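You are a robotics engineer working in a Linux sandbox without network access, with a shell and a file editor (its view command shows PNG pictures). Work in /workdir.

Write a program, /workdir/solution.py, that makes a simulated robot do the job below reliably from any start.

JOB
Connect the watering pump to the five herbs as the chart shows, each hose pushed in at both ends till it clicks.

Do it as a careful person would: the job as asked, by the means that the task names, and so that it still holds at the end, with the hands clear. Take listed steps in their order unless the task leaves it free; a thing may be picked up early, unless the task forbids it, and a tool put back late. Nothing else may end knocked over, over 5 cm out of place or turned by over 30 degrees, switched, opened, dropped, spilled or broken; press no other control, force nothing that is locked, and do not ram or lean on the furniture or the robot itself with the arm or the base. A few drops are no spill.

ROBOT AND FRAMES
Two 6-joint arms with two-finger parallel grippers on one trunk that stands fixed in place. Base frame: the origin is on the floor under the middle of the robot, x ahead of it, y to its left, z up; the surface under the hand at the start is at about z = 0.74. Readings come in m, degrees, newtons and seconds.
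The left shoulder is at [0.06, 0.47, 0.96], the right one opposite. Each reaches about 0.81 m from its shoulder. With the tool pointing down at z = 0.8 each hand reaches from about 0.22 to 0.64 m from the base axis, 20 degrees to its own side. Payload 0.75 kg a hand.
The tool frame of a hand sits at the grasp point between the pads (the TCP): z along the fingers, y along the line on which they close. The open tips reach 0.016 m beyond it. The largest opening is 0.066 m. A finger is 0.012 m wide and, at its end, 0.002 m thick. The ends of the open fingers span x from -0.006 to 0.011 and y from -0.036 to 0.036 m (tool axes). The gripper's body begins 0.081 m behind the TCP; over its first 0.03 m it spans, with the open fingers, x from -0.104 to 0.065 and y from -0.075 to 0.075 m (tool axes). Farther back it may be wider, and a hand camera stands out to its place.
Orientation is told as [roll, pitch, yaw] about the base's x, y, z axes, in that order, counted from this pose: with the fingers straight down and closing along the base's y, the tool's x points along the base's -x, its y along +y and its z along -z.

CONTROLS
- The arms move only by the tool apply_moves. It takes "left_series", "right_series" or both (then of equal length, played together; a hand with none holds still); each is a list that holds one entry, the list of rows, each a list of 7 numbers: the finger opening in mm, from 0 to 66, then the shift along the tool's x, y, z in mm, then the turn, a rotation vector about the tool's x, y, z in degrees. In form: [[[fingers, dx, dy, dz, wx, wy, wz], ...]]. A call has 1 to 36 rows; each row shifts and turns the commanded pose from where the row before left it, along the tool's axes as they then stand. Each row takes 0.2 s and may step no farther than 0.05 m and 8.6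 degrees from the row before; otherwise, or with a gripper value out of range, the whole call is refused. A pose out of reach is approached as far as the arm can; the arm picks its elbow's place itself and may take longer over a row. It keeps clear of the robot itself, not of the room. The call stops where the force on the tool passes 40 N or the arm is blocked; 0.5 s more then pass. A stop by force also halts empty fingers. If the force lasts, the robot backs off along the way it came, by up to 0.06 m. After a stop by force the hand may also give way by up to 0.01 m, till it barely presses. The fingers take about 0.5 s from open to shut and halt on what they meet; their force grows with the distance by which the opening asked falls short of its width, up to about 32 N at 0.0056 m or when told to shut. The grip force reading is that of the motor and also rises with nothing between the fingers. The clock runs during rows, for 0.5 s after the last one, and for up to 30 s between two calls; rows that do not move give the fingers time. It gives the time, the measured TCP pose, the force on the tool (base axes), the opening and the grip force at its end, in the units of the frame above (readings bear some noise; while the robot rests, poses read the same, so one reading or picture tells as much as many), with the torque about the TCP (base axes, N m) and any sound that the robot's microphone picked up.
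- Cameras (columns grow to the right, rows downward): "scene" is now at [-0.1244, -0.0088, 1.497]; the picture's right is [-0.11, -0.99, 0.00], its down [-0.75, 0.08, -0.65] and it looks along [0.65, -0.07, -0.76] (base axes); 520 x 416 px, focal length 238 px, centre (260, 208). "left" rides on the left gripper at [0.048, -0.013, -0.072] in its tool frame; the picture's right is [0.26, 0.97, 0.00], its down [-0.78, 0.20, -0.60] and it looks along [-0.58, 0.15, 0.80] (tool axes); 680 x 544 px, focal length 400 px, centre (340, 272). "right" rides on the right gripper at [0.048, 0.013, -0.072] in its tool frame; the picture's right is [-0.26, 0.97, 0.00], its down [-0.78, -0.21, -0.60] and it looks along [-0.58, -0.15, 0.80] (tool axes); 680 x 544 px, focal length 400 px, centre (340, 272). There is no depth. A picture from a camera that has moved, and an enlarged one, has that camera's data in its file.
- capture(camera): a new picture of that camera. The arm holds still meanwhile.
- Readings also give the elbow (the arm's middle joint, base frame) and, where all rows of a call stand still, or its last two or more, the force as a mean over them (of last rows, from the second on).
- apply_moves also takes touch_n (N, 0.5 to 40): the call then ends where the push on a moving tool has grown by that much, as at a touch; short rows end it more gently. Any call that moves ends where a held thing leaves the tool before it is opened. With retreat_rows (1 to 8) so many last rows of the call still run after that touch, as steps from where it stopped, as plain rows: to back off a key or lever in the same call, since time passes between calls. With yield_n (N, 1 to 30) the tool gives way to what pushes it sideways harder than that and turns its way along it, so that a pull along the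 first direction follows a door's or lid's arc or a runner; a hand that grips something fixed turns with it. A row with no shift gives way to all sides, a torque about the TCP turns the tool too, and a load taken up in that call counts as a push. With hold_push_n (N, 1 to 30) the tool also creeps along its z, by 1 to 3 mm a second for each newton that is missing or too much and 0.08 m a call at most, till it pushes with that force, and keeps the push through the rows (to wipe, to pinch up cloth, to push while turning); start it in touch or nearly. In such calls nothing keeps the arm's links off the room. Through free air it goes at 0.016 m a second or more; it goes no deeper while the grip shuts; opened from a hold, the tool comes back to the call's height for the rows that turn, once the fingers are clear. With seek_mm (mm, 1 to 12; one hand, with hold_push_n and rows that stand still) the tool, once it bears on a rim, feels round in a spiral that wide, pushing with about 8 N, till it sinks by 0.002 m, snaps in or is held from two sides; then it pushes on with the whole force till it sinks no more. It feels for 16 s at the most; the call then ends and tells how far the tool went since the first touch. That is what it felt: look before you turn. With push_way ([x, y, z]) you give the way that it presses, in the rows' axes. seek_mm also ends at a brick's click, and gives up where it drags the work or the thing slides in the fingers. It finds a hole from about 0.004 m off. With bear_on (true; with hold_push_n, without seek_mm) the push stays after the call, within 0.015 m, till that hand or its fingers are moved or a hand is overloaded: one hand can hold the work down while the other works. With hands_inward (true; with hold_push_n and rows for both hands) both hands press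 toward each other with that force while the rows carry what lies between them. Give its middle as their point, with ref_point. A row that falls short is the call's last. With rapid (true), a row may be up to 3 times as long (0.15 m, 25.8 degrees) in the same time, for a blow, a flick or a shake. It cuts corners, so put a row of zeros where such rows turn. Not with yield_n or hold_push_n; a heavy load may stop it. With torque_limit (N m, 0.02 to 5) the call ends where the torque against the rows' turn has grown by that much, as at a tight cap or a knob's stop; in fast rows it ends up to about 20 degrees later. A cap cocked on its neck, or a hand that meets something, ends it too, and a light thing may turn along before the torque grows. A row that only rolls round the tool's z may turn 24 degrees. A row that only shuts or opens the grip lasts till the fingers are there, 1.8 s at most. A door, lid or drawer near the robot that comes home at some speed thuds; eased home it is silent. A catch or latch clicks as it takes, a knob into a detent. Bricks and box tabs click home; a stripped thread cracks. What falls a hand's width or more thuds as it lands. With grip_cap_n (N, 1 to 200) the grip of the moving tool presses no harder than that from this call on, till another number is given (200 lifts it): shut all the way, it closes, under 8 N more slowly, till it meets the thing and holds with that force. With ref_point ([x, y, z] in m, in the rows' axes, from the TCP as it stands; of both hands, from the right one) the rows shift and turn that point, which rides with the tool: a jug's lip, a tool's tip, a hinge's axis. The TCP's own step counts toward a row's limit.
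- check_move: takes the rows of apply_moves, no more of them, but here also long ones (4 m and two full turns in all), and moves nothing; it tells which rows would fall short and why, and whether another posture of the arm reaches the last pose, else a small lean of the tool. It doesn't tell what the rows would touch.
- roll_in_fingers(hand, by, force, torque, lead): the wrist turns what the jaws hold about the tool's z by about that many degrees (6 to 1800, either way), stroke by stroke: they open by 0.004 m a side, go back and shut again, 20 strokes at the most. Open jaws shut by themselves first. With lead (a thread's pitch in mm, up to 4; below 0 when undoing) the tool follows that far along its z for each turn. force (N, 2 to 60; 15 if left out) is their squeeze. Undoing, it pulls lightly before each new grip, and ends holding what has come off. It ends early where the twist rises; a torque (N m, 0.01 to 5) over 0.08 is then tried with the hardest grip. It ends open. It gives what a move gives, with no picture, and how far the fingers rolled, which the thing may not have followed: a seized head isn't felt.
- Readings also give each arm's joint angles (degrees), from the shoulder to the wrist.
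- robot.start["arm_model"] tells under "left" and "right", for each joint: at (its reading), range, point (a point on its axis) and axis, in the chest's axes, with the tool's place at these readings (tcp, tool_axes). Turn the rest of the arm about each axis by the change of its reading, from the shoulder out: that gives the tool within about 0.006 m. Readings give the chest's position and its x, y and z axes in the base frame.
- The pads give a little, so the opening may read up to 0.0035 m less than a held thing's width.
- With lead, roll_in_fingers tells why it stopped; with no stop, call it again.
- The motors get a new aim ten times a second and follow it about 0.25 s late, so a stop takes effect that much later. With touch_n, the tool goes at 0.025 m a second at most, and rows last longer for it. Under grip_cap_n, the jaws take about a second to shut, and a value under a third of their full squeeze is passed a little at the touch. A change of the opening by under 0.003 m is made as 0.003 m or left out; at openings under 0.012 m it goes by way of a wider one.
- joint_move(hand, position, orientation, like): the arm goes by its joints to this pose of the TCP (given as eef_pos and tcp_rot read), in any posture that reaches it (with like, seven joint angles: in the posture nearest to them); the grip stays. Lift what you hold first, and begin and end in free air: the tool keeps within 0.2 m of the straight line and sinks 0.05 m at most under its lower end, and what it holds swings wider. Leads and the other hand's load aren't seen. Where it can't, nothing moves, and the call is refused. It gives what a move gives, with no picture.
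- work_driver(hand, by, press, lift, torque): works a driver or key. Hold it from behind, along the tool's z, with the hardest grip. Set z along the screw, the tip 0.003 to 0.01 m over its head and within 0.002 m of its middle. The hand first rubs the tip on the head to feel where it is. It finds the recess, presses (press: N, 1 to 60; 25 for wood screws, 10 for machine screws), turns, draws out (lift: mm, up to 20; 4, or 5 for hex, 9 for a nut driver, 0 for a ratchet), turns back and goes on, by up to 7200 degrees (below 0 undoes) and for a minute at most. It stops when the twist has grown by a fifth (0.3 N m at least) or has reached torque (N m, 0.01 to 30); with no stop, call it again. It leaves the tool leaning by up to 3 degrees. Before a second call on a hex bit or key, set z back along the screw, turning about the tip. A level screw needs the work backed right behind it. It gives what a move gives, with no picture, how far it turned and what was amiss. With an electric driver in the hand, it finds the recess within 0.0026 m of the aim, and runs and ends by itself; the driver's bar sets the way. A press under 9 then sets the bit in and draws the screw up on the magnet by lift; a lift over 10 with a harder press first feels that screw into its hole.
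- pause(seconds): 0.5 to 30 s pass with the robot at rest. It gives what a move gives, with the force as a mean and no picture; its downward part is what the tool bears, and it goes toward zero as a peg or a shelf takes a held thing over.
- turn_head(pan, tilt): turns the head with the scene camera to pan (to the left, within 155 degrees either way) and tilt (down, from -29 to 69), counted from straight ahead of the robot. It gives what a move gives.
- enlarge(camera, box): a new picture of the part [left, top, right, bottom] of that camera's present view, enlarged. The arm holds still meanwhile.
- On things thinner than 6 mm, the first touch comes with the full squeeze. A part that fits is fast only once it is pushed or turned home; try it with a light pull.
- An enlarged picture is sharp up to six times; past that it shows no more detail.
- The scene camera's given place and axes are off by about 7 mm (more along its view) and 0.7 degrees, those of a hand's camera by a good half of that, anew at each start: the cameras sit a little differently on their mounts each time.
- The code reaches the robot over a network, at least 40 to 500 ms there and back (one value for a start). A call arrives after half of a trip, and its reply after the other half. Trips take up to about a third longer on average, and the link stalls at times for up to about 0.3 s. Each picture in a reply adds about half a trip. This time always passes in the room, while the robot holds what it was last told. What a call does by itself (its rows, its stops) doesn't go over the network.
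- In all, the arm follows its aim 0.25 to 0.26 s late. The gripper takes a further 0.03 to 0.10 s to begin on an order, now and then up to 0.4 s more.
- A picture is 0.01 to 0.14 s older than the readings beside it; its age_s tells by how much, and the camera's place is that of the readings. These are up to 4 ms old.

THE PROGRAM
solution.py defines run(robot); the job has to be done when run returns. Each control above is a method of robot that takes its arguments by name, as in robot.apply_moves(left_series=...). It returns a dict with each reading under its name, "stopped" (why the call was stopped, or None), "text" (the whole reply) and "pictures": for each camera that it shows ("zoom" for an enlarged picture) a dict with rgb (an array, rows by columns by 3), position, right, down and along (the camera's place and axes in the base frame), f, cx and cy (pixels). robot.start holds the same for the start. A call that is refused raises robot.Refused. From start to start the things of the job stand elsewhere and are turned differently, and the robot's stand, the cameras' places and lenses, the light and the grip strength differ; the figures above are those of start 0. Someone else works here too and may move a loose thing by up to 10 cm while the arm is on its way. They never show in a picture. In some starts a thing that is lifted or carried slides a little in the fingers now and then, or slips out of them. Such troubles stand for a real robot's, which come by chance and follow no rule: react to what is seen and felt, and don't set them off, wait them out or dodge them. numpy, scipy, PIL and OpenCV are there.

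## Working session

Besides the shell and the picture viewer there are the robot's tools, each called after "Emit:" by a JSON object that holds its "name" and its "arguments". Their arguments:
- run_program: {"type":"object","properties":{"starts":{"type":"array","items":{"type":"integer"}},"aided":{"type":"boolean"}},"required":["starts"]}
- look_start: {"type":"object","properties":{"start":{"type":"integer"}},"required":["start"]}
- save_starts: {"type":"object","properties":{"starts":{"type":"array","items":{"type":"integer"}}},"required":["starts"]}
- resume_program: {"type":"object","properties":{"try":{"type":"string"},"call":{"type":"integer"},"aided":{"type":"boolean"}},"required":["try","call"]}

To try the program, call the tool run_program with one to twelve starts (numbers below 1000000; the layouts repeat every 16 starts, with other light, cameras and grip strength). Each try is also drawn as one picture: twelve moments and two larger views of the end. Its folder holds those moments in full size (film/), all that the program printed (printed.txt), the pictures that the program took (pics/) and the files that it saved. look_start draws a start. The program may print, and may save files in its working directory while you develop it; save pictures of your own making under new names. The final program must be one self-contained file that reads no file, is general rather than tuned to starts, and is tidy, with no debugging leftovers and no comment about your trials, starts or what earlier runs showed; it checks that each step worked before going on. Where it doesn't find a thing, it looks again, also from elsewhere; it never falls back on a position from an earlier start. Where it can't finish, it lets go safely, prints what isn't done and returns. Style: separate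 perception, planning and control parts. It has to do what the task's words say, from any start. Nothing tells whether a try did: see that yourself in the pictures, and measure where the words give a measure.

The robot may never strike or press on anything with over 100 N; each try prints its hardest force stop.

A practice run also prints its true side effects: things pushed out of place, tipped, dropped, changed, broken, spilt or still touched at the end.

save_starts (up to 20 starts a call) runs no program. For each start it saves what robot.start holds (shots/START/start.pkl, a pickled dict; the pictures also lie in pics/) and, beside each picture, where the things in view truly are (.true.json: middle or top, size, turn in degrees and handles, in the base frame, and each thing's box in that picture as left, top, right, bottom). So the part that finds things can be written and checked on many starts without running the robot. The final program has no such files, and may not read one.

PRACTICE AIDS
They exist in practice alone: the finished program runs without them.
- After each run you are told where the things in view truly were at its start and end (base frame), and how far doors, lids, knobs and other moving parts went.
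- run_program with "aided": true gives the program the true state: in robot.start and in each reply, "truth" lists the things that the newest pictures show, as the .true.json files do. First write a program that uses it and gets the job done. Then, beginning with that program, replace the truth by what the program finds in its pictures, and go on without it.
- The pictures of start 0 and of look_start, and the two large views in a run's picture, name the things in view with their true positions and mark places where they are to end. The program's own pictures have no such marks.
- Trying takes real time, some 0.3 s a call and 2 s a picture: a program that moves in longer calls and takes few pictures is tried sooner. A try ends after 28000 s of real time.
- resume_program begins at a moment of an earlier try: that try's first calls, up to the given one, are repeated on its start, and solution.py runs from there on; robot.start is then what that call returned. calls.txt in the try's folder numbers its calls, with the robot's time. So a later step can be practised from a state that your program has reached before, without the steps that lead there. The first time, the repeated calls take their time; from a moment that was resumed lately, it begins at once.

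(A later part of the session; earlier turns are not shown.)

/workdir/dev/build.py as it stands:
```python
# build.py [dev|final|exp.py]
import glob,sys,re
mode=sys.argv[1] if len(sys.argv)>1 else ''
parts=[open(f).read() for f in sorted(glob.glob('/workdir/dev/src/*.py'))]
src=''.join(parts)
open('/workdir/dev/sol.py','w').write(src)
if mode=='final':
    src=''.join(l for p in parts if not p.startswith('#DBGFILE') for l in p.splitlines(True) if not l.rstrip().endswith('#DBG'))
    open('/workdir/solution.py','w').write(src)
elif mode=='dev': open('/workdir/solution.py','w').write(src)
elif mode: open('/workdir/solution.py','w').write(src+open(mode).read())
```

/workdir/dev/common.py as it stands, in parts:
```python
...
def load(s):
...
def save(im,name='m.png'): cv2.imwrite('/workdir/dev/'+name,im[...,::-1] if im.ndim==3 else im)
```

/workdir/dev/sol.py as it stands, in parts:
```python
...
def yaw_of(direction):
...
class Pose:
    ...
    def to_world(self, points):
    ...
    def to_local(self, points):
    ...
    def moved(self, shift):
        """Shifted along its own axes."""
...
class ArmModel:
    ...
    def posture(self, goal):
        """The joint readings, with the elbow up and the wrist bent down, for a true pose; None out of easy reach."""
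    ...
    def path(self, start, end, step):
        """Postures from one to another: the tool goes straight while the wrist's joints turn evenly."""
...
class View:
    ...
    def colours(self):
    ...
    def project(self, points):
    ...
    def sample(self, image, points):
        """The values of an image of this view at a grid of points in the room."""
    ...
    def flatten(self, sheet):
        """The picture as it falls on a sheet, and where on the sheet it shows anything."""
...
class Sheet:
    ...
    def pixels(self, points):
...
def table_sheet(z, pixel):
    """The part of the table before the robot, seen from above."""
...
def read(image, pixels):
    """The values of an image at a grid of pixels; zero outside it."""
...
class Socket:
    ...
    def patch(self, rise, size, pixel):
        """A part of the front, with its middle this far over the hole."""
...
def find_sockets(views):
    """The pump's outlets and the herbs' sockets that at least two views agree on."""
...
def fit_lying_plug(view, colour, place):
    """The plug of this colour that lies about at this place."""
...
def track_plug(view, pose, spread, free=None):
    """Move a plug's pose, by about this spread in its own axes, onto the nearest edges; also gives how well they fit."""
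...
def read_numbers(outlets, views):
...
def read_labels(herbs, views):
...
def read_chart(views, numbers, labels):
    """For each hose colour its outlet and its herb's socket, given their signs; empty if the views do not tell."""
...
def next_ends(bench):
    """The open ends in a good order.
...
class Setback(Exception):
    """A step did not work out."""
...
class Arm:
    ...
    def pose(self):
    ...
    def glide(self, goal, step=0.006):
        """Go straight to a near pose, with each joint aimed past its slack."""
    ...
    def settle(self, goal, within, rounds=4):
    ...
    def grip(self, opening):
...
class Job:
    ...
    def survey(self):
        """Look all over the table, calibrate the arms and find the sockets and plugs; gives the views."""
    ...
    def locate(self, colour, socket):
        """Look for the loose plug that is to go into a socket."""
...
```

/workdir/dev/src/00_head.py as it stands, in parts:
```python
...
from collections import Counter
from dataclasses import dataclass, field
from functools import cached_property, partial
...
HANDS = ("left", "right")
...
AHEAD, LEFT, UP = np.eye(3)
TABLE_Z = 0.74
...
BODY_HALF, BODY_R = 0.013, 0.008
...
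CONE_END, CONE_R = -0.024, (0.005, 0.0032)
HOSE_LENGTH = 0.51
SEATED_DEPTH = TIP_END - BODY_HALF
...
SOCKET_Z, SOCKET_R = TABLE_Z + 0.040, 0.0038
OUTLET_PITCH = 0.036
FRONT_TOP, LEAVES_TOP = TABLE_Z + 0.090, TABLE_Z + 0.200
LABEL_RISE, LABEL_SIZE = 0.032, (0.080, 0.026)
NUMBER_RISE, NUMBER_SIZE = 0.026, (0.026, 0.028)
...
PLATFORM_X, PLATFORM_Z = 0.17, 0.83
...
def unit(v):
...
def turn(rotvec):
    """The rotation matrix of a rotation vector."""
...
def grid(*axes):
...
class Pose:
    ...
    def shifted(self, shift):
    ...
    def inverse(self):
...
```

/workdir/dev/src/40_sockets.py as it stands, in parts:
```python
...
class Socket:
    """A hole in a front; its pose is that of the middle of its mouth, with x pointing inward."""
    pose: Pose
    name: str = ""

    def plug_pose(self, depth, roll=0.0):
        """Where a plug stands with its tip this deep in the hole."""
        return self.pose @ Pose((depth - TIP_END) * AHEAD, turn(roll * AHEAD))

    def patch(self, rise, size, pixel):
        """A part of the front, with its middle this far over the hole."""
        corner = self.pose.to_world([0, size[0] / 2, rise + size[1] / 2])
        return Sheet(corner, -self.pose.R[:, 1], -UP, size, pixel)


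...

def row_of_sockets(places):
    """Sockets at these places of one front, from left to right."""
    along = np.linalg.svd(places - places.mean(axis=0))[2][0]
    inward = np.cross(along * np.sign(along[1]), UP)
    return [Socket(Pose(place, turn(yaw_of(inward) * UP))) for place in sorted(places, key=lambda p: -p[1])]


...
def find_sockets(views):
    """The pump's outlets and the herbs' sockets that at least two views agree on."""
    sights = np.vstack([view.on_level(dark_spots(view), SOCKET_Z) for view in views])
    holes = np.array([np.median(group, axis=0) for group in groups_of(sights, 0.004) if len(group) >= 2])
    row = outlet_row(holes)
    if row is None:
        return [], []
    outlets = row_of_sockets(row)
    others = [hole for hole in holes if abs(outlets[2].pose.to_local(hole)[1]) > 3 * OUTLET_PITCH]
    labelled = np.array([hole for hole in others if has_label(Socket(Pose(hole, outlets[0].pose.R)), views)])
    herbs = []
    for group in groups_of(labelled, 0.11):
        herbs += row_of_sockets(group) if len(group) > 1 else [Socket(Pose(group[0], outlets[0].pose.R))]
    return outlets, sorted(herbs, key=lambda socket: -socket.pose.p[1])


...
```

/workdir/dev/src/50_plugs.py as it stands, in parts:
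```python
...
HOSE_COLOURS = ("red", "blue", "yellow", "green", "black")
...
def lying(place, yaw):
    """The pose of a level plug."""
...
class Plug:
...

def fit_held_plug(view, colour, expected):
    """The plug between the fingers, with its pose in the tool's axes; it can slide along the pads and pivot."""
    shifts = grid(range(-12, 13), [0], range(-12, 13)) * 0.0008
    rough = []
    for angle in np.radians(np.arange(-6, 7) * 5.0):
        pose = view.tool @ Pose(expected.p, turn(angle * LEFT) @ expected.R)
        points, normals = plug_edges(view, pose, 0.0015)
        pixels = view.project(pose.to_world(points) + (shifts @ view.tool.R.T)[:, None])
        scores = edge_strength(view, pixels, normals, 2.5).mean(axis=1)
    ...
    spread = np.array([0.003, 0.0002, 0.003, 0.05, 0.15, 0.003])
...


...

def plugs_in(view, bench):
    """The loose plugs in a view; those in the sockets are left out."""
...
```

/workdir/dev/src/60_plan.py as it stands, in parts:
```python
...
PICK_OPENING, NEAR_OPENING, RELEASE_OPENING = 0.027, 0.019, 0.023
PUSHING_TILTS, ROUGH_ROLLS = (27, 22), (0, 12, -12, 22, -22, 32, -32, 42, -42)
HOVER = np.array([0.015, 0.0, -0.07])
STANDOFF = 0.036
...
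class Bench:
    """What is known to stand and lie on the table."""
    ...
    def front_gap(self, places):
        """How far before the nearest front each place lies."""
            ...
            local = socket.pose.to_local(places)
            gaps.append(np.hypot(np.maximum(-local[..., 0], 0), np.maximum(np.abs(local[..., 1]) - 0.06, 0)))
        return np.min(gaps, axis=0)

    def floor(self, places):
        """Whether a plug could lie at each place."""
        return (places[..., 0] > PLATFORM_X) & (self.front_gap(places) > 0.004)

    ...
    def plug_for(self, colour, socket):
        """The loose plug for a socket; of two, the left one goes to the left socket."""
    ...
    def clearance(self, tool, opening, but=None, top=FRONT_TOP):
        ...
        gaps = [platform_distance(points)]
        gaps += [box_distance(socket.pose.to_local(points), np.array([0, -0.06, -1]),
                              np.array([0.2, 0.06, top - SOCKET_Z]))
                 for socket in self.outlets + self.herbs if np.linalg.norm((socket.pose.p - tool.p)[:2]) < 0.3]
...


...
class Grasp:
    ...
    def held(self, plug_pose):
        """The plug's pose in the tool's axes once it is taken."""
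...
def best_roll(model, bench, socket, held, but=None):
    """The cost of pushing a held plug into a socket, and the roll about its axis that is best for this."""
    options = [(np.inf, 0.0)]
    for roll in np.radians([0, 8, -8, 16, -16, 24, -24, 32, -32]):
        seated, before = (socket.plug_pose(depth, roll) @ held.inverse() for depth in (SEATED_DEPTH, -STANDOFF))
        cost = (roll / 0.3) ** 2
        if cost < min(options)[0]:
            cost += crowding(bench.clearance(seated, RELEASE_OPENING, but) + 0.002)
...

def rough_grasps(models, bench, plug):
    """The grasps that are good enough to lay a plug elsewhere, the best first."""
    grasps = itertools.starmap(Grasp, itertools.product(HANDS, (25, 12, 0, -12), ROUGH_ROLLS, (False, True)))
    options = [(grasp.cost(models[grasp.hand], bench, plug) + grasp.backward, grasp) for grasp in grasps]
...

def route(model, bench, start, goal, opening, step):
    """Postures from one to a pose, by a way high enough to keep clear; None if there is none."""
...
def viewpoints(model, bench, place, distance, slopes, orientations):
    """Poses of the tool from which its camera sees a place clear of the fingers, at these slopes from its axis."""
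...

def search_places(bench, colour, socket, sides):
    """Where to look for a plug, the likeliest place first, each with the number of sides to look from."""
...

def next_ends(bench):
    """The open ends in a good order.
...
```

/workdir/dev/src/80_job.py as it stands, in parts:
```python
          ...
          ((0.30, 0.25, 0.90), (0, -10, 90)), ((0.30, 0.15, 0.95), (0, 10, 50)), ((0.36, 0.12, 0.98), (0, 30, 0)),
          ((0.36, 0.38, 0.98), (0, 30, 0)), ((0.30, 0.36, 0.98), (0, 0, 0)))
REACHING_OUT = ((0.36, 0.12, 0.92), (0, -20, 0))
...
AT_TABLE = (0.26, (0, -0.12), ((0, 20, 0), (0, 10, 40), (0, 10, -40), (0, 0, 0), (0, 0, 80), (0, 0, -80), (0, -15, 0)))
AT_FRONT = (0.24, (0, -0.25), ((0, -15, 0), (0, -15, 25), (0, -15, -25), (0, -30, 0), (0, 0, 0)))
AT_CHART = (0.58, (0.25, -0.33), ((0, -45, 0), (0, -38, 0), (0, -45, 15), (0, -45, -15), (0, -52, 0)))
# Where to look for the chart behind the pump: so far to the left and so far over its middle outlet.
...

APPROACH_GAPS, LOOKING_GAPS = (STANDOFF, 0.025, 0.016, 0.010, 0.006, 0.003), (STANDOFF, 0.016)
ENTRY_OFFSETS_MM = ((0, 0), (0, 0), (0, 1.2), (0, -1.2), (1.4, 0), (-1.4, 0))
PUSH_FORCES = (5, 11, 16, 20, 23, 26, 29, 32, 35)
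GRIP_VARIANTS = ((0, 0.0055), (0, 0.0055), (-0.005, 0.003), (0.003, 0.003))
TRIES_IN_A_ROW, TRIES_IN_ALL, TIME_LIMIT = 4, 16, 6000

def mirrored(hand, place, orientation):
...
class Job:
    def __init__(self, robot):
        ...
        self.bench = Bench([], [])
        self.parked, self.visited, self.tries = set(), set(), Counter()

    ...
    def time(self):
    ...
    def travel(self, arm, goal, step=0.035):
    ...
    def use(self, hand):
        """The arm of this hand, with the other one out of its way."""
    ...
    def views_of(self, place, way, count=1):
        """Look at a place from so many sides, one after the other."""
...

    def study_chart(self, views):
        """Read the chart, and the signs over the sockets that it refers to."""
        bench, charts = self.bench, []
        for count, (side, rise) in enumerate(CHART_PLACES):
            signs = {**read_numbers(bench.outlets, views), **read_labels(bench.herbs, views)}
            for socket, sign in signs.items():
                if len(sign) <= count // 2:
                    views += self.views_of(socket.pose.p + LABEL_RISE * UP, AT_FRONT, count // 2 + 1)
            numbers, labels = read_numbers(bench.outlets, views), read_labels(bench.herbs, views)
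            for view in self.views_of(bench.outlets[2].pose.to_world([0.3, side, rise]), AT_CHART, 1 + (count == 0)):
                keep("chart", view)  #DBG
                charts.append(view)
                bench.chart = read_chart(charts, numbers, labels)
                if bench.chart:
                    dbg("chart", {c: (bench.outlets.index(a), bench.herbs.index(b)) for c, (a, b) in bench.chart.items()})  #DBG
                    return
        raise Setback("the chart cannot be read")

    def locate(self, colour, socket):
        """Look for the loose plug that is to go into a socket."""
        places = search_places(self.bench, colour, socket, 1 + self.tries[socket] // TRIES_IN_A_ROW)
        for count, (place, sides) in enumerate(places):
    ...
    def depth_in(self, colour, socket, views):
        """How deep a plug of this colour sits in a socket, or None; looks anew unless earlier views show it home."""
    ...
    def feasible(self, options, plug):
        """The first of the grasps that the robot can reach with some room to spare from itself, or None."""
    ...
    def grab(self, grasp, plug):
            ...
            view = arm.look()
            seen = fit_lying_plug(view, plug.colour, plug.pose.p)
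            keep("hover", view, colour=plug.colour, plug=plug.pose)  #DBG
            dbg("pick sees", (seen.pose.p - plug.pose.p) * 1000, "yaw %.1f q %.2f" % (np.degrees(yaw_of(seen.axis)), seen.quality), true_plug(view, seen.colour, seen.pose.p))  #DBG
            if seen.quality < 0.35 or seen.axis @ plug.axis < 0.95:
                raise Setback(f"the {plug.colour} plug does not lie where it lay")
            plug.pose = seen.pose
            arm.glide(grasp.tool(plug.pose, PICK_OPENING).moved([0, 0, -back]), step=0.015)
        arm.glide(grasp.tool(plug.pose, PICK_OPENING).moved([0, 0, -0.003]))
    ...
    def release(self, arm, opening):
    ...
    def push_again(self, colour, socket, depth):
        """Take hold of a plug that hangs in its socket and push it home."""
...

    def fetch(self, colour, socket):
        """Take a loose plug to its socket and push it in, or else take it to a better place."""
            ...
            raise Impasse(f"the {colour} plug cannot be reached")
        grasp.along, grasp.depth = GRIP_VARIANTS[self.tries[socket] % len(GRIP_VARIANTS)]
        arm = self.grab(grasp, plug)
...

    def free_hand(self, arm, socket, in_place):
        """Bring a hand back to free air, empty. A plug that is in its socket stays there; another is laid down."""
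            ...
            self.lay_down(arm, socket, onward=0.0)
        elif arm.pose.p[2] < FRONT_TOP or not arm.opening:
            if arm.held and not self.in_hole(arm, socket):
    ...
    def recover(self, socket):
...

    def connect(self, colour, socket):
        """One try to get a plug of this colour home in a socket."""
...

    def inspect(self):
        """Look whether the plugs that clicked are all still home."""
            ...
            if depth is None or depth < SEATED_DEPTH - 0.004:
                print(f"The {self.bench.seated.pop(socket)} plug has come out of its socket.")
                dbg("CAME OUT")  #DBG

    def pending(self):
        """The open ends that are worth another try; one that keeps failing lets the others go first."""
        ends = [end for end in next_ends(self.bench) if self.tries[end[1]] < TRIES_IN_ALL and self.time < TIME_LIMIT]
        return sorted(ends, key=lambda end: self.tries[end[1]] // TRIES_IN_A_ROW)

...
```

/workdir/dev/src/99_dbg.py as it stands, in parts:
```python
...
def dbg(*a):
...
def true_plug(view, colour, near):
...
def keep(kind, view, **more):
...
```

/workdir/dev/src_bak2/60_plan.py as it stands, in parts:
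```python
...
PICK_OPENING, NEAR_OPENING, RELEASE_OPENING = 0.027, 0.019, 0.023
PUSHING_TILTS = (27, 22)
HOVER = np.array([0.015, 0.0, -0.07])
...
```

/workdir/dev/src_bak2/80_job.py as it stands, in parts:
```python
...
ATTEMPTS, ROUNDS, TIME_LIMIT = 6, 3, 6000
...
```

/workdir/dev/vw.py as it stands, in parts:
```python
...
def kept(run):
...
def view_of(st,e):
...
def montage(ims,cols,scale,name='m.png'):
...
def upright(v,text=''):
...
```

View /workdir/dev/m.png

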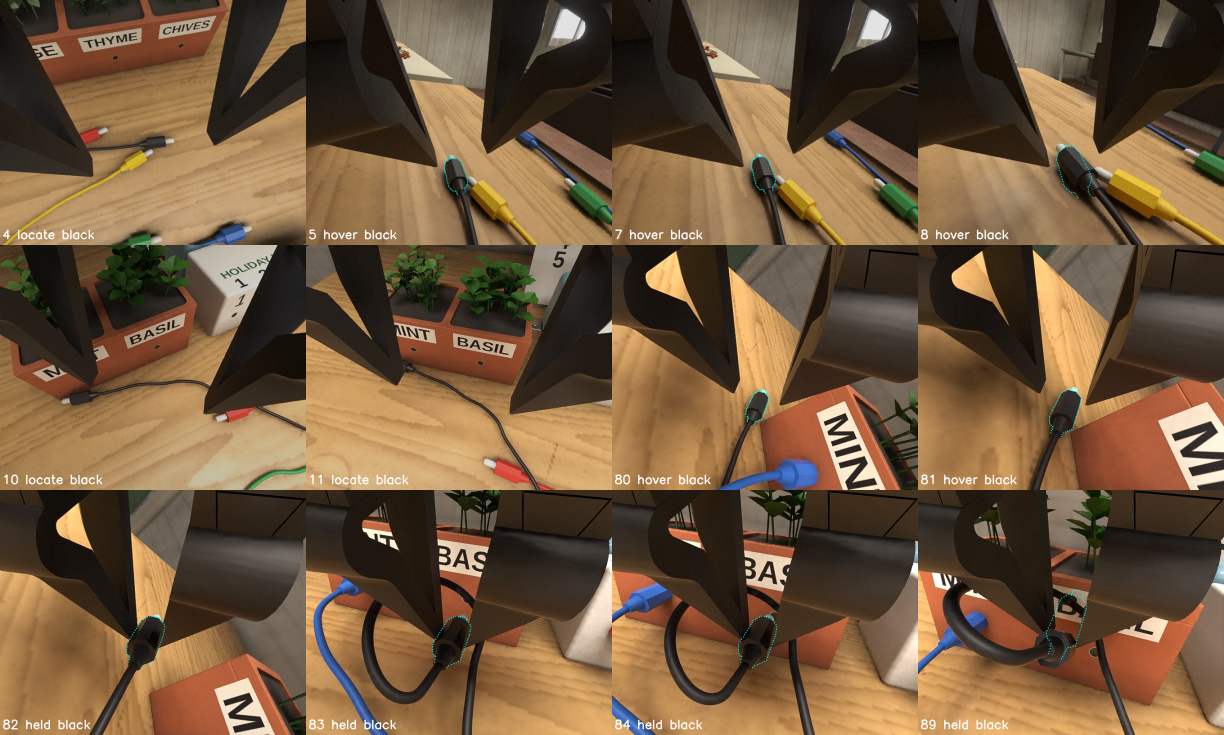

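```bash
cd /workdir/dev && grep -h "  push\|stopped in" ../runs/024_start2/out.txt | grep -B6 -A7 "ODD" | cut -c1-70; grep -h "  push\|stopped in" ../runs/024_start6/out.txt | grep -B7 -A6 "ODD" | cut -c1-70; python - <<'E'
import json,glob
f=glob.glob('/workdir/shots/0/pics/*scene.true.json')[0]
for t in json.load(open(f)):
    if 'plug' not in t['name'] and 'hose' not in t['name']: print({k:v for k,v in t.items() if k!='box'})
E
cat > t33.py <<'E'
from vw import *
import os
sol.dbg=lambda *a: None
SP=np.array([0.003,0.003,0.0001,0.1,0.002,0.1])
for d in sorted(glob.glob('/workdir/runs/02[24]_*')):
    st,K=kept(os.path.basename(d))
    for n,e in K.items():
        if e['kind']!='hover' or e['plug'][0][2]>0.76: continue
        v=view_of(st,e); p0=Pose(*e['plug']); c=fit_lying_plug(v,e['colour'],p0.p)
        a,qa=track_plug(v,p0,SP,v.clear); b,qb=track_plug(v,c.pose,SP,v.clear)
        far=[track_plug(v,p0.moved(s),SP,v.clear)[1] for s in ([0,0.035,0],[0,-0.035,0],[0.05,0,0])]
        yw=lambda p:np.degrees(yaw_of(p0.R.T@p.R[:,0]))
        print(os.path.basename(d)[2:],n,e['colour'][:3],'col %.2f (%.1f %.1f %.0f)'%(c.quality,*(p0.to_local(c.pose.p)[:2]*1e3),yw(c.pose)),'trk0 %.2f (%.1f %.1f %.0f)'%(qa,*(p0.to_local(a.p)[:2]*1e3),yw(a)),'trkc %.2f (%.1f %.1f %.0f)'%(qb,*(p0.to_local(b.p)[:2]*1e3),yw(b)),'far %.2f'%max(far))
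E
python t33.py > t33.out; wc -l t33.out; sort -k5 -n t33.out | head -22; awk '{print $5, $10, $15, $20}' t33.out | python -c "
import sys,numpy as np
A=np.loadtxt(sys.stdin); print(np.percentile(A,[0,2,10,50,90,98,100],axis=0).round(2))"
```

```text
  push 5 [ 7.2  0.8 -0.9] [-17.4, -13.8, 5.2]
  push 11 [ 8.3  0.9 -1.1] [-14.7, -3.0, 4.3]
  push 16 [ 8.7  0.9 -1.3] [-23.3, -9.8, 3.2]
  push 20 [ 9.  1. -1.] [-27.7, -18.7, 0.8]
  push 23 [ 9.4  1.1 -1.1] [-22.2, -9.3, 0.5]
  push 26 [ 9.6  1.  -1. ] [-28.5, -18.9, 0.6]
ODD 649.1 stopped in row 3 (right hand): the force on the tool passed 
SETBACK the right arm stopped: stopped in row 3 (right hand): the forc
  push 5 [ 9.9  0.4 -0.6] [-13.9, 8.7, 5.2]
  push 11 [10.   0.3 -0.6] [-16.8, 5.4, 3.2]
  push 16 [10.1  0.3 -0.6] [-21.6, 6.9, 2.7]
  push 20 [10.4  0.3 -0.7] [-23.8, 5.1, 1.7]
  push 23 [11.5  0.2 -0.6] [-22.2, 2.8, -0.5]
  push 5 [ 9.  -0.  -0.7] [-16.1, 3.3, 7.6]
  push 5 [ 6.8  0.9 -1.3] [-15.7, -15.3, 4.5]
  push 11 [ 7.1  1.1 -1.6] [-19.2, -12.7, 2.0]
  push 16 [ 7.6  1.3 -1.8] [-19.8, -5.3, 3.3]
  push 20 [ 7.7  1.3 -1.7] [-20.2, -5.8, -0.2]
  push 23 [ 7.9  1.5 -1.8] [-17.5, 0.2, 0.9]
  push 26 [ 8.   1.6 -1.8] [-25.8, -12.9, -1.0]
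  push 29 [ 8.1  1.7 -1.8] [-28.3, -16.5, -3.1]
ODD 240.1 stopped in row 3 (right hand): the force on the tool passed 
SETBACK the right arm stopped: stopped in row 3 (right hand): the forc
  push 5 [ 8.2 -0.1 -0.5] [-14.2, 7.8, 5.2]
  push 11 [ 8.2 -0.1 -0.6] [-17.5, 8.4, 3.5]
  push 16 [ 8.4 -0.2 -0.6] [-24.1, 8.4, 4.1]
  push 20 [ 8.8 -0.4 -0.3] [-28.1, 9.6, 2.2]
  push 23 [ 9.7 -0.1 -0.4] [-24.5, 8.2, -0.5]
207 t33.out
4_start7 14 bla col 0.33 (-1.4 1.6 1) trk0 0.17 (-0.6 0.0 2) trkc 0.16 (-1.2 0.7 -1) far 0.09
4_start7 11 bla col 0.34 (0.2 1.2 -1) trk0 0.17 (-0.4 0.1 1) trkc 0.16 (-0.7 0.8 -2) far 0.08
4_start7 5 bla col 0.34 (0.2 -0.2 -1) trk0 0.39 (-0.1 -0.3 -1) trkc 0.38 (-0.1 -0.3 -1) far 0.07
4_start7 8 bla col 0.34 (-0.2 1.0 -3) trk0 0.17 (-0.4 -0.1 1) trkc 0.17 (-1.1 0.9 -4) far 0.09
4_start7 13 bla col 0.37 (0.4 2.1 -18) trk0 0.40 (-0.3 -0.5 -1) trkc 0.21 (-0.1 2.0 -15) far 0.08
4_start7 7 bla col 0.37 (-0.1 2.8 -17) trk0 0.41 (-0.4 0.0 -1) trkc 0.22 (-0.5 2.2 -14) far 0.07
4_start7 10 bla col 0.39 (-0.3 2.6 -17) trk0 0.40 (-0.9 0.1 -1) trkc 0.23 (-1.0 2.1 -13) far 0.07
4_start4 33 bla col 0.42 (0.4 -0.4 1) trk0 0.41 (-0.3 -0.3 1) trkc 0.41 (-0.3 -0.3 1) far 0.09
4_start4 39 bla col 0.48 (0.5 0.4 -2) trk0 0.35 (0.1 0.4 -1) trkc 0.33 (0.1 0.4 -1) far 0.05
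4_start7 94 bla col 0.49 (0.6 0.1 -1) trk0 0.35 (-0.5 0.3 -1) trkc 0.35 (-0.5 0.3 -1) far 0.10
4_start4 32 bla col 0.50 (0.3 0.3 -1) trk0 0.42 (-0.2 -0.0 -1) trkc 0.42 (-0.2 -0.0 -1) far 0.07
4_start5 107 bla col 0.50 (1.0 0.4 0) trk0 0.34 (1.3 0.2 -0) trkc 0.33 (1.3 0.1 -0) far 0.06
4_start5 5 bla col 0.50 (0.6 -0.1 -1) trk0 0.35 (-0.4 0.4 -2) trkc 0.35 (-0.4 0.4 -2) far 0.11
4_start0 18 bla col 0.52 (0.2 -0.4 -0) trk0 0.37 (-0.6 0.0 -0) trkc 0.37 (-0.6 -0.0 -0) far 0.05
4_start4 38 bla col 0.52 (0.2 0.1 -0) trk0 0.36 (-0.0 0.6 0) trkc 0.36 (-0.0 0.6 0) far 0.07
2_start1 57 blu col 0.53 (0.1 0.4 2) trk0 0.26 (-1.4 0.4 1) trkc 0.26 (-1.5 0.4 1) far 0.12
4_start0 17 bla col 0.53 (-0.0 -0.2 -0) trk0 0.38 (-0.5 -0.2 -0) trkc 0.38 (-0.5 -0.2 -0) far 0.10
4_start7 93 bla col 0.53 (0.4 -0.9 2) trk0 0.37 (-0.5 -0.6 0) trkc 0.37 (-0.4 -0.6 0) far 0.09
4_start0 26 bla col 0.57 (-0.0 0.4 -1) trk0 0.37 (-0.2 0.2 -2) trkc 0.37 (-0.2 0.2 -2) far 0.07
4_start5 106 bla col 0.58 (2.0 -1.0 2) trk0 0.31 (1.2 -0.9 0) trkc 0.37 (2.7 -0.8 2) far 0.08
2_start1 12 bla col 0.60 (-0.4 0.4 0) trk0 0.41 (-0.6 0.5 -1) trkc 0.41 (-0.6 0.5 -2) far 0.15
2_start13 23 gre col 0.60 (1.0 0.5 -0) trk0 0.20 (0.9 0.6 1) trkc 0.20 (0.9 0.6 0) far 0.09
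[[0.33 0.15 0.16 0.04]
 [0.37 0.2  0.2  0.05]
 [0.6  0.24 0.24 0.05]
 [0.85 0.31 0.31 0.07]
 [0.96 0.4  0.39 0.12]
 [0.98 0.43 0.42 0.17]
 [1.   0.49 0.49 0.25]]Traceback (most recent call last):
  File "<stdin>", line 4, in <module>
TypeError: string indices must be integers, not 'str'
```

```bash
cd /workdir/dev && python - <<'E'
import json,glob
f=glob.glob('/workdir/shots/0/pics/*scene.true.json')[0]
J=json.load(open(f)); L=J if isinstance(J,list) else next(v for v in J.values() if isinstance(v,list))
for t in L:
    if 'plug' not in t['name'] and 'hose' not in t['name']: print(str({k:v for k,v in t.items() if k!='box'})[:200])
E
cat > t34.py <<'E'
from common import *
D,models,V=load(0); o,h=find_sockets(V)
ims=[]
for k,size in ((h[1],(0.36,0.10)),(h[3],(0.36,0.10)),(o[2],(0.36,0.10))):
    sh=k.patch(0.005,size,0.0006)
    best=max(V,key=lambda v:v.flatten(sh)[1].mean()*(v.camera.p[0]<0.4)-0.3*abs(v.camera.p[1]-k.pose.p[1]))
    im=best.flatten(sh)[0].copy()
    for y in np.arange(-0.17,0.18,0.01):
        p=sh.pixels(k.pose.to_world([0,y,-0.035])).astype(int); cv2.line(im,(p[0],p[1]-(12 if round(y*100)%5==0 else 4)),tuple(p),(0,255,255),1)
    ims.append(im)
save(np.vstack(ims))
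E
python t34.py
```

```text
(no output)
```

View /workdir/dev/m.png

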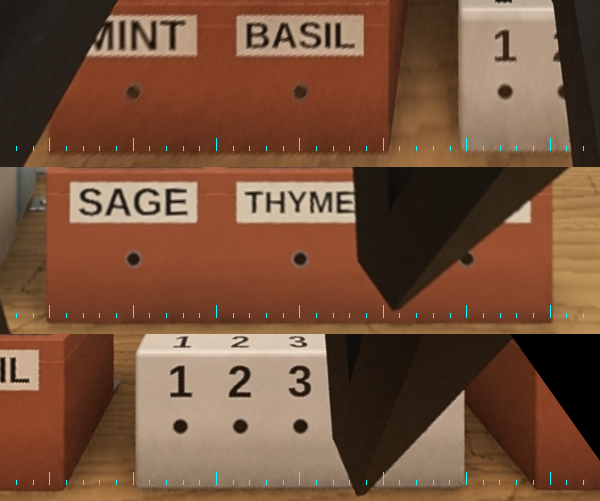

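```bash
cd /workdir/dev && python - <<'E'
def sub(p,*pairs):
    s=open('src/'+p).read()
    for a,b in pairs:
        assert s.count(a)==1,(p,a,s.count(a))
        s=s.replace(a,b)
    open('src/'+p,'w').write(s)
open('ed.py','w').write('''def sub(p,*pairs):
    s=open('/workdir/dev/src/'+p).read()
    for a,b in pairs:
        assert s.count(a)==1,(p,a,s.count(a))
        s=s.replace(a,b)
    open('/workdir/dev/src/'+p,'w').write(s)
def cut(p,first,last,new):
    s=open('/workdir/dev/src/'+p).read(); i=s.index(first); j=s.index(last,i) if last else len(s)
    open('/workdir/dev/src/'+p,'w').write(s[:i]+new+s[j:])
''')
from ed import *
sub('00_head.py',("HOSE_LENGTH = 0.51","HOSE_LENGTH, HOSE_R = 0.51, 0.003"),
 ("OUTLET_PITCH = 0.036\n","OUTLET_PITCH = 0.036\nPUMP_MARGIN, PLANTER_MARGIN = 0.028, 0.052\n"))
sub('40_sockets.py',('''    """A hole in a front; its pose is that of the middle of its mouth, with x pointing inward."""
    pose: Pose
    name: str = ""
''','''    """A hole in a front that goes on for a margin to each side; its pose is that of its mouth, with x inward."""
    pose: Pose
    margin: float = PLANTER_MARGIN
'''),
 ('def row_of_sockets(places):','def row_of_sockets(places, margin):'),
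 ('turn(yaw_of(inward) * UP))) for place','turn(yaw_of(inward) * UP)), margin) for place'),
 ('outlets = row_of_sockets(row)','outlets = row_of_sockets(row, PUMP_MARGIN)'),
 ('herbs += row_of_sockets(group) if','herbs += row_of_sockets(group, PLANTER_MARGIN) if'))
sub('50_plugs.py',('''def fit_held_plug(''','''def refit_plug(view, plug):
    """The pose in which a close view shows a level plug that was seen before; None if it is gone."""
    found = fit_lying_plug(view, plug.colour, plug.pose.p)
    spread = np.array([0.003, 0.003, 0.0001, 0.1, 0.002, 0.1])
    pose, quality = max((track_plug(view, start, spread, view.clear) for start in (found.pose, plug.pose)),
                        key=lambda fit: fit[1])
    dbg("refit col %.2f edge %.2f" % (found.quality, quality))  #DBG
    if found.quality < 0.25 or found.quality + 1.5 * quality < 0.6:
        return None
    pose = found.pose if found.quality > 0.7 else pose
    return lying([*pose.p[:2], plug.pose.p[2]], yaw_of(pose.R[:, 0])) if pose.R[:, 0] @ plug.axis > 0.95 else None


def fit_held_plug('''),
 ('''def plugs_in(view, bench):''','''def hose_pieces(view, colour, floor):
    """Straight bits of a hose that lie clear of other things, each as the pose of a plug that would lie there."""
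    points = table_sheet(TABLE_Z + HOSE_R, 0.002).points
    own, anything = view.colours[colour] * view.clear, np.max([view.colours[c] for c in HOSE_COLOURS], axis=0)
    places = points[(view.sample(own, points) > 0.6) & floor(points) & (unit(view.camera.p - points)[..., 2] > 0.5)]
    if not len(places):
        return []
    along = grid(np.linspace(-0.015, 0.015, 7), [0], [0])
    beside = grid(np.linspace(-0.01, 0.01, 5), [-0.014, -0.011, -0.008, 0.008, 0.011, 0.014], [0])
    yaws = np.radians(np.arange(0, 180, 10))
    scores = np.array([view.sample(own, places[:, None] + along @ turn(yaw * UP).T).mean(axis=1)
                       - 2 * view.sample(anything, places[:, None] + beside @ turn(yaw * UP).T).mean(axis=1)
                       for yaw in yaws])
    pieces = []
    for index in np.argsort(-scores.max(axis=0)):
        pose = lying([*places[index, :2], TABLE_Z + BODY_R], yaws[scores[:, index].argmax()])
        if scores[:, index].max() > 0.5 and all(np.linalg.norm(pose.p - other.pose.p) > 0.015 for other in pieces):
            pieces.append(Plug(colour, pose, float(scores[:, index].max())))
    return pieces


def plugs_in(view, bench):'''))
sub('60_plan.py',("np.maximum(np.abs(local[..., 1]) - 0.06, 0)))","np.maximum(np.abs(local[..., 1]) - socket.margin, 0)))"),
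 ("(self.front_gap(places) > 0.004)","(self.front_gap(places) > 0.002)"),
 ('''np.array([0, -0.06, -1]),
                              np.array([0.2, 0.06, top - SOCKET_Z]))''','''np.array([0, -socket.margin - 0.002, -1]),
                              np.array([0.2, socket.margin + 0.002, top - SOCKET_Z]))'''),
 ('''    options = [(np.inf, 0.0)]
    for roll in np.radians([0, 8, -8, 16, -16, 24, -24, 32, -32]):
        seated, before = (socket.plug_pose(depth, roll) @ held.inverse() for depth in (SEATED_DEPTH, -STANDOFF))
        cost = (roll / 0.3) ** 2
''','''    options, lever = [(np.inf, 0.0)], abs(socket.pose.to_local(model.points[1])[1])
    for roll in np.radians([0, 8, -8, 16, -16, 24, -24, 32, -32]):
        seated, before = (socket.plug_pose(depth, roll) @ held.inverse() for depth in (SEATED_DEPTH, -STANDOFF))
        cost = (roll / 0.3) ** 2 + max(0.0, lever - 0.45) / 0.03
'''),
 ('''def rough_grasps(models, bench, plug):''','''def rough_grasps(models, bench, plug, tilts=(25, 12, 0, -12), rolls=(0, 12, -12, 22, -22, 32, -32, 42, -42)):'''),
 ('''itertools.product(HANDS, (25, 12, 0, -12), ROUGH_ROLLS, (False, True)))''','''itertools.product(HANDS, tilts, rolls, (False, True)))'''),
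 ("PUSHING_TILTS, ROUGH_ROLLS = (27, 22), (0, 12, -12, 22, -22, 32, -32, 42, -42)","PUSHING_TILTS = (27, 22)"),
 ('''def route(model,''','''def tug_shift(bench, piece, end):
    """How to move a piece of a hose so that its end, which lies at a place, is drawn toward the open table."""
    middle = (PLATFORM_X + bench.outlets[0].pose.p[0]) / 2
    shift = np.clip(middle - piece.pose.p[0], -0.1, 0.1) * AHEAD + 0.04 * unit((piece.pose.p - end) * [1, 1, 0])
    anchor = bench.anchor(piece.colour)
    if anchor is not None and np.linalg.norm(piece.pose.p - anchor) > HOSE_LENGTH / 2:
        outward = unit((piece.pose.p - anchor) * [1, 1, 0])
        shift -= max(0.0, shift @ outward) * outward
    return shift


def route(model,'''))
cut('60_plan.py','def search_places','def next_ends','''def likely_place(bench, colour, socket):
    """Where the loose plug for a socket is likeliest to lie."""
    known, anchor = bench.plug_for(colour, socket), bench.anchor(colour)
    place = known.pose.p if known else socket.pose.to_world([-0.12, 0, TABLE_Z - SOCKET_Z])
    if anchor is not None and np.linalg.norm(place - anchor) > HOSE_LENGTH:
        place = (anchor + HOSE_LENGTH * unit(place - anchor)) * [1, 1, 0] + TABLE_Z * UP
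    return place


def search_places(bench, colour, socket, sides):
    """Where to look for a plug, the likeliest place first, each with the number of sides to look from."""
    likely, anchor = likely_place(bench, colour, socket), bench.anchor(colour)
    spread = grid([0.25, bench.outlets[0].pose.p[0] - 0.07], np.arange(-0.525, 0.55, 0.15), [TABLE_Z])
    spread = [place for place in spread if anchor is None or np.linalg.norm(place - anchor) < HOSE_LENGTH + 0.1]
    return [(likely, 3)] + [(place, sides) for place in sorted(spread, key=lambda p: np.linalg.norm(p - likely))]


''')
sub('80_job.py',("((0.36, 0.38, 0.98), (0, 30, 0)), ((0.30, 0.36, 0.98), (0, 0, 0)))","((0.36, 0.38, 0.98), (0, 30, 0)), ((0.30, 0.47, 0.96), (0, -10, 0)), ((0.30, 0.36, 0.98), (0, 0, 0)))"),
 ("self.parked, self.visited, self.tries = set(), set(), Counter()","self.parked, self.visited, self.rounds = set(), set(), Counter()"),
 ("1 + self.tries[socket] // TRIES_IN_A_ROW)","1 + self.rounds[socket])"),
 ("def fetch(self, colour, socket):","def fetch(self, colour, socket, variant):"),
 ("GRIP_VARIANTS[self.tries[socket] % len(GRIP_VARIANTS)]","GRIP_VARIANTS[variant]"),
 ("GRIP_VARIANTS = ((0, 0.0055), (0, 0.0055), (-0.005, 0.003), (0.003, 0.003))\nTRIES_IN_A_ROW, TRIES_IN_ALL, TIME_LIMIT = 4, 16, 6000",
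  "# Where to take a plug, along it and below its axis: at first, and after each further setback in a row.\nGRIP_VARIANTS = ((0, 0.0055), (0.003, 0.004), (-0.004, 0.003))\nSTEPS_IN_A_ROUND, ROUNDS, TIME_LIMIT = 7, 4, 6000"),
 ('''            seen = fit_lying_plug(view, plug.colour, plug.pose.p)
''','''            pose = refit_plug(view, plug)
'''),
 ('''            dbg("pick sees", (seen.pose.p - plug.pose.p) * 1000, "yaw %.1f q %.2f" % (np.degrees(yaw_of(seen.axis)), seen.quality), true_plug(view, seen.colour, seen.pose.p))  #DBG
            if seen.quality < 0.35 or seen.axis @ plug.axis < 0.95:
''','''            dbg("pick sees", pose and (pose.p - plug.pose.p) * 1000, true_plug(view, plug.colour, (pose or plug.pose).p))  #DBG
            if pose is None:
'''),
 ("            plug.pose = seen.pose\n","            plug.pose = pose\n"),
 ('''    def free_hand(''','''    def tug(self, colour, socket):
        """Draw a plug that cannot be taken as it lies toward the open table, by its hose."""
        end = likely_place(self.bench, colour, socket)
        for view in self.views_of(end, AT_TABLE, 4):
            keep("tug", view, colour=colour)  #DBG
            pieces = [(np.linalg.norm(piece.pose.p - end), piece) for piece in hose_pieces(view, colour, self.bench.floor)]
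            for _, piece in sorted((option for option in pieces if 0.045 < option[0] < 0.3), key=lambda option: option[0]):
                grasp = self.feasible(rough_grasps(self.models, self.bench, piece, (12,), (0, 12, -12))[:3], piece)
                if grasp is not None:
                    dbg("TUG", colour, end * 1000, piece.pose.p * 1000, tug_shift(self.bench, piece, end) * 1000, grasp, self.time)  #DBG
                    return self.draw_hose(replace(grasp, depth=BODY_R), piece, tug_shift(self.bench, piece, end))
        raise Setback(f"the {colour} hose cannot be reached")

    def draw_hose(self, grasp, piece, shift):
        arm, tool = self.use(grasp.hand), grasp.tool(piece.pose, NEAR_OPENING)
        arm.opening = NEAR_OPENING
        self.travel(arm, tool.moved(HOVER))
        for back in (0.024, 0.009, 0.003):
            arm.glide(tool.moved([0, 0, -back]), step=0.015)
        arm.settle(tool, within=0.0015, rounds=2)
        arm.grip(HOSE_R)
        dbg("pinch", arm.width)  #DBG
        if not 1.3 * HOSE_R < arm.width < 2.6 * HOSE_R:
            raise Setback(f"the fingers did not close on the {piece.colour} hose alone")
        arm.glide(tool.shifted(0.02 * UP), step=0.01)
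        self.travel(arm, tool.shifted(shift + 0.02 * UP), step=0.012)
        arm.glide(tool.shifted(shift + 0.006 * UP))
        self.release(arm, NEAR_OPENING)

    def free_hand('''),
 ("elif arm.pose.p[2] < FRONT_TOP or not arm.opening:","elif arm.pose.p[2] < FRONT_TOP or arm.opening < BODY_R:"))
cut('80_job.py','AT_CHART =','APPROACH_GAPS,','''AT_CHART = ((0.58, (0.15, -0.33), grid([0], (-45, -38, -52), (0, 15, -15))),
            (0.58, (0.05, 0.1), grid([0], (-24, -17, -31), (0, 15, -15))))
# Where to look for the chart behind the pump: so far to the left of its middle outlet.
CHART_SIDES = (0.0, -0.08, 0.08, -0.18, 0.18, 0.0)

''')
cut('80_job.py','    def study_chart','    def locate','''    def study_chart(self, views):
        """Read the chart, and the signs over the sockets that it refers to."""
        bench, charts = self.bench, []
        for count, side in enumerate(CHART_SIDES):
            signs = {**read_numbers(bench.outlets, views), **read_labels(bench.herbs, views)}
            for socket, sign in signs.items():
                if len(sign) <= count // 2:
                    views += self.views_of(socket.pose.p + LABEL_RISE * UP, AT_FRONT, count // 2 + 1)
            numbers, labels = read_numbers(bench.outlets, views), read_labels(bench.herbs, views)
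            for way in AT_CHART:
                charts += self.views_of(bench.outlets[2].pose.to_world([0.3, side, 0.09]), way)
                [keep("chart", view) for view in charts[-1:]]  #DBG
                bench.chart = read_chart(charts, numbers, labels)
                if bench.chart:
                    dbg("chart", len(charts), {c: (bench.outlets.index(a), bench.herbs.index(b)) for c, (a, b) in bench.chart.items()})  #DBG
                    return
        raise Setback("the chart cannot be read")

''')
cut('80_job.py','    def connect(self','    def inspect','''    def advance(self, colour, socket, setbacks):
        """Take the next step toward getting a plug home in a socket, after so many setbacks in a row."""
        depth = self.depth_in(colour, socket, []) if socket in self.visited else None
        if depth is not None:
            return self.push_again(colour, socket, depth)
        self.visited.discard(socket)
        return self.fetch(colour, socket, setbacks) if setbacks < len(GRIP_VARIANTS) else self.tug(colour, socket)

    def connect(self, colour, socket):
        """Try for a while to get a plug of this colour home in a socket."""
        setbacks = 0
        for _ in range(STEPS_IN_A_ROUND):
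            for arm in self.arms.values():
                arm.clicked = False
            try:
                self.advance(colour, socket, setbacks)
                setbacks = 0
            except Setback as setback:
                print(f"Setback: {setback}.")
                dbg("SETBACK", setback)  #DBG
                self.recover(socket)
                setbacks = len(GRIP_VARIANTS) if isinstance(setback, Impasse) else (setbacks + 1) % (len(GRIP_VARIANTS) + 1)
            if socket in self.visited and any(arm.clicked for arm in self.arms.values()):
                self.bench.seated[socket] = colour
                dbg("DONE", colour, "t", self.time)  #DBG
                return
        self.rounds[socket] += 1

''')
sub('80_job.py',("if self.tries[end[1]] < TRIES_IN_ALL and","if self.rounds[end[1]] < ROUNDS and"),
 ("key=lambda end: self.tries[end[1]] // TRIES_IN_A_ROW)","key=lambda end: self.rounds[end[1]])"),
 ('''                print(f"The {self.bench.seated.pop(socket)} plug has come out of its socket.")
''','''                print(f"The {self.bench.seated.pop(socket)} plug has come out of its socket.")
                self.rounds[socket] += 1
'''))
sub('00_head.py',("import dataclass, field","import dataclass, field, replace"))
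E
python build.py && cat > t35.py <<'E'
from vw import *
sol.dbg=lambda *a: None
ims=[]
for run,ns in (('024_start5',(10,11)),('024_start7',(4,)),('022_start1',(55,59)),('022_start13',(59,))):
    st,K=kept(run)
    for n in ns:
        v=view_of(st,K[n]); im=v.rgb.copy(); t=time.time()
        for c in HOSE_COLOURS:
            for p in hose_pieces(v,c,lambda P:(P[...,0]>0.17)&(P[...,0]<0.52)):
                a,b=v.project(p.pose.to_world([[-0.005,0,-0.005],[0.005,0,-0.005]])).astype(int)
                cv2.line(im,tuple(a),tuple(b),(0,255,255) if c=='black' else (255,255,255),2)
        print(time.time()-t); v.rgb=im; ims.append(upright(v))
montage(ims,3,0.6)
for s in (0,4,7,1):
    D,models,V=load(s); o,h=find_sockets(V); B=Bench(o,h)
    print(s,[[sum(1 for hd in HANDS for t in viewpoints(models[hd],B,o[2].pose.to_world([0.3,side,0.09]),*w)) for w in sol.AT_CHART] for side in sol.CHART_SIDES],[models[hd].posture(mirrored(hd,np.add((0.30, 0.47, 0.96),sh), (0, -10, 0))) is not None for hd in HANDS for sh in ((0,0,0),(0,0.07,0.02))])
E
python t35.py
```

```text
0.1200563907623291
0.10059809684753418
0.1215660572052002
0.1689136028289795
0.12219524383544922
0.09483981132507324
0 [[4, 4], [5, 5], [5, 5], [5, 5], [6, 6], [4, 4]] [True, True, True, True]
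4 [[4, 4], [4, 4], [5, 5], [5, 5], [8, 8], [4, 4]] [True, True, True, True]
7 [[5, 4], [5, 5], [4, 4], [7, 7], [5, 4], [5, 4]] [True, True, True, True]
1 [[3, 3], [3, 3], [4, 4], [4, 4], [6, 6], [3, 3]] [True, True, True, True]
```

View /workdir/dev/m.png

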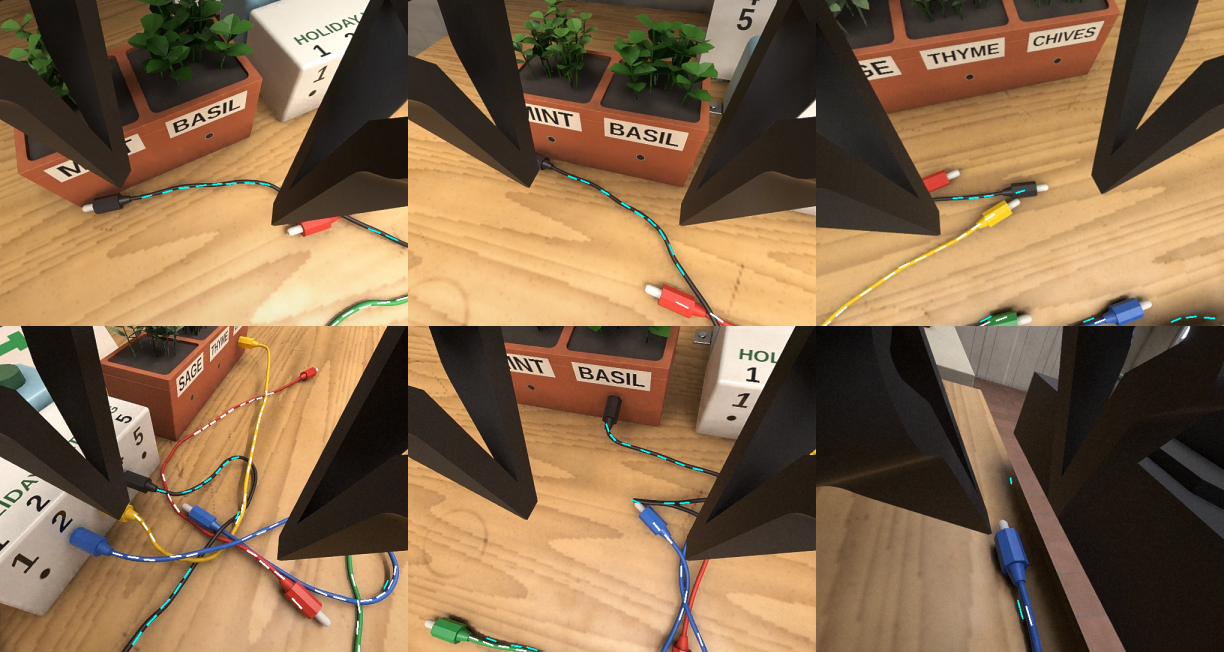

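```bash
cd /workdir/dev && python - <<'E'
from ed import *
cut('50_plugs.py','def hose_pieces','    pieces = []','''def hose_pieces(view, colour, floor):
    """Straight bits of a hose that lie clear of other things, each as a plug that would lie there."""
    points, own = table_sheet(TABLE_Z + HOSE_R, 0.002).points, view.colours[colour] * view.clear
    things = np.max([view.colours[other] * (0.3 if other == "black" != colour else 1) for other in HOSE_COLOURS], axis=0)
    places = points[(view.sample(own, points) > 0.6) & floor(points) & (unit(view.camera.p - points)[..., 2] > 0.5)]
    if not len(places):
        return []

    def along(image, yaw, side):
        line = grid(np.linspace(-0.013, 0.013, 7), [side], [0]) @ turn(yaw * UP).T
        return view.sample(image, places[:, None] + line).mean(axis=1)

    yaws, sides = np.radians(np.arange(0, 180, 10)), (-0.012, -0.009, -0.006, 0.006, 0.009, 0.012)
    scores = np.array([along(own, yaw, 0) - np.max([along(things, yaw, side) for side in sides], axis=0) for yaw in yaws])
''')
sub('50_plugs.py',("scores[:, index].max() > 0.5 and","scores[:, index].max() > 0.55 and"))
E
cat > exp_tug.py <<'E'


def run(robot):
    job = Job(robot)
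    job.study_chart(job.survey())
    ends = next_ends(job.bench)
    for colour, socket in ends[:2] + ends[-2:]:
        try:
            job.locate(colour, socket)
            job.tug(colour, socket)
        except Setback as setback:
            dbg("SETBACK", setback)
            job.recover(socket)
        job.connect(colour, socket)
    dbg("END", job.time)
E
python build.py exp_tug.py && python t35.py >/dev/null
```

```text
(no output)
```

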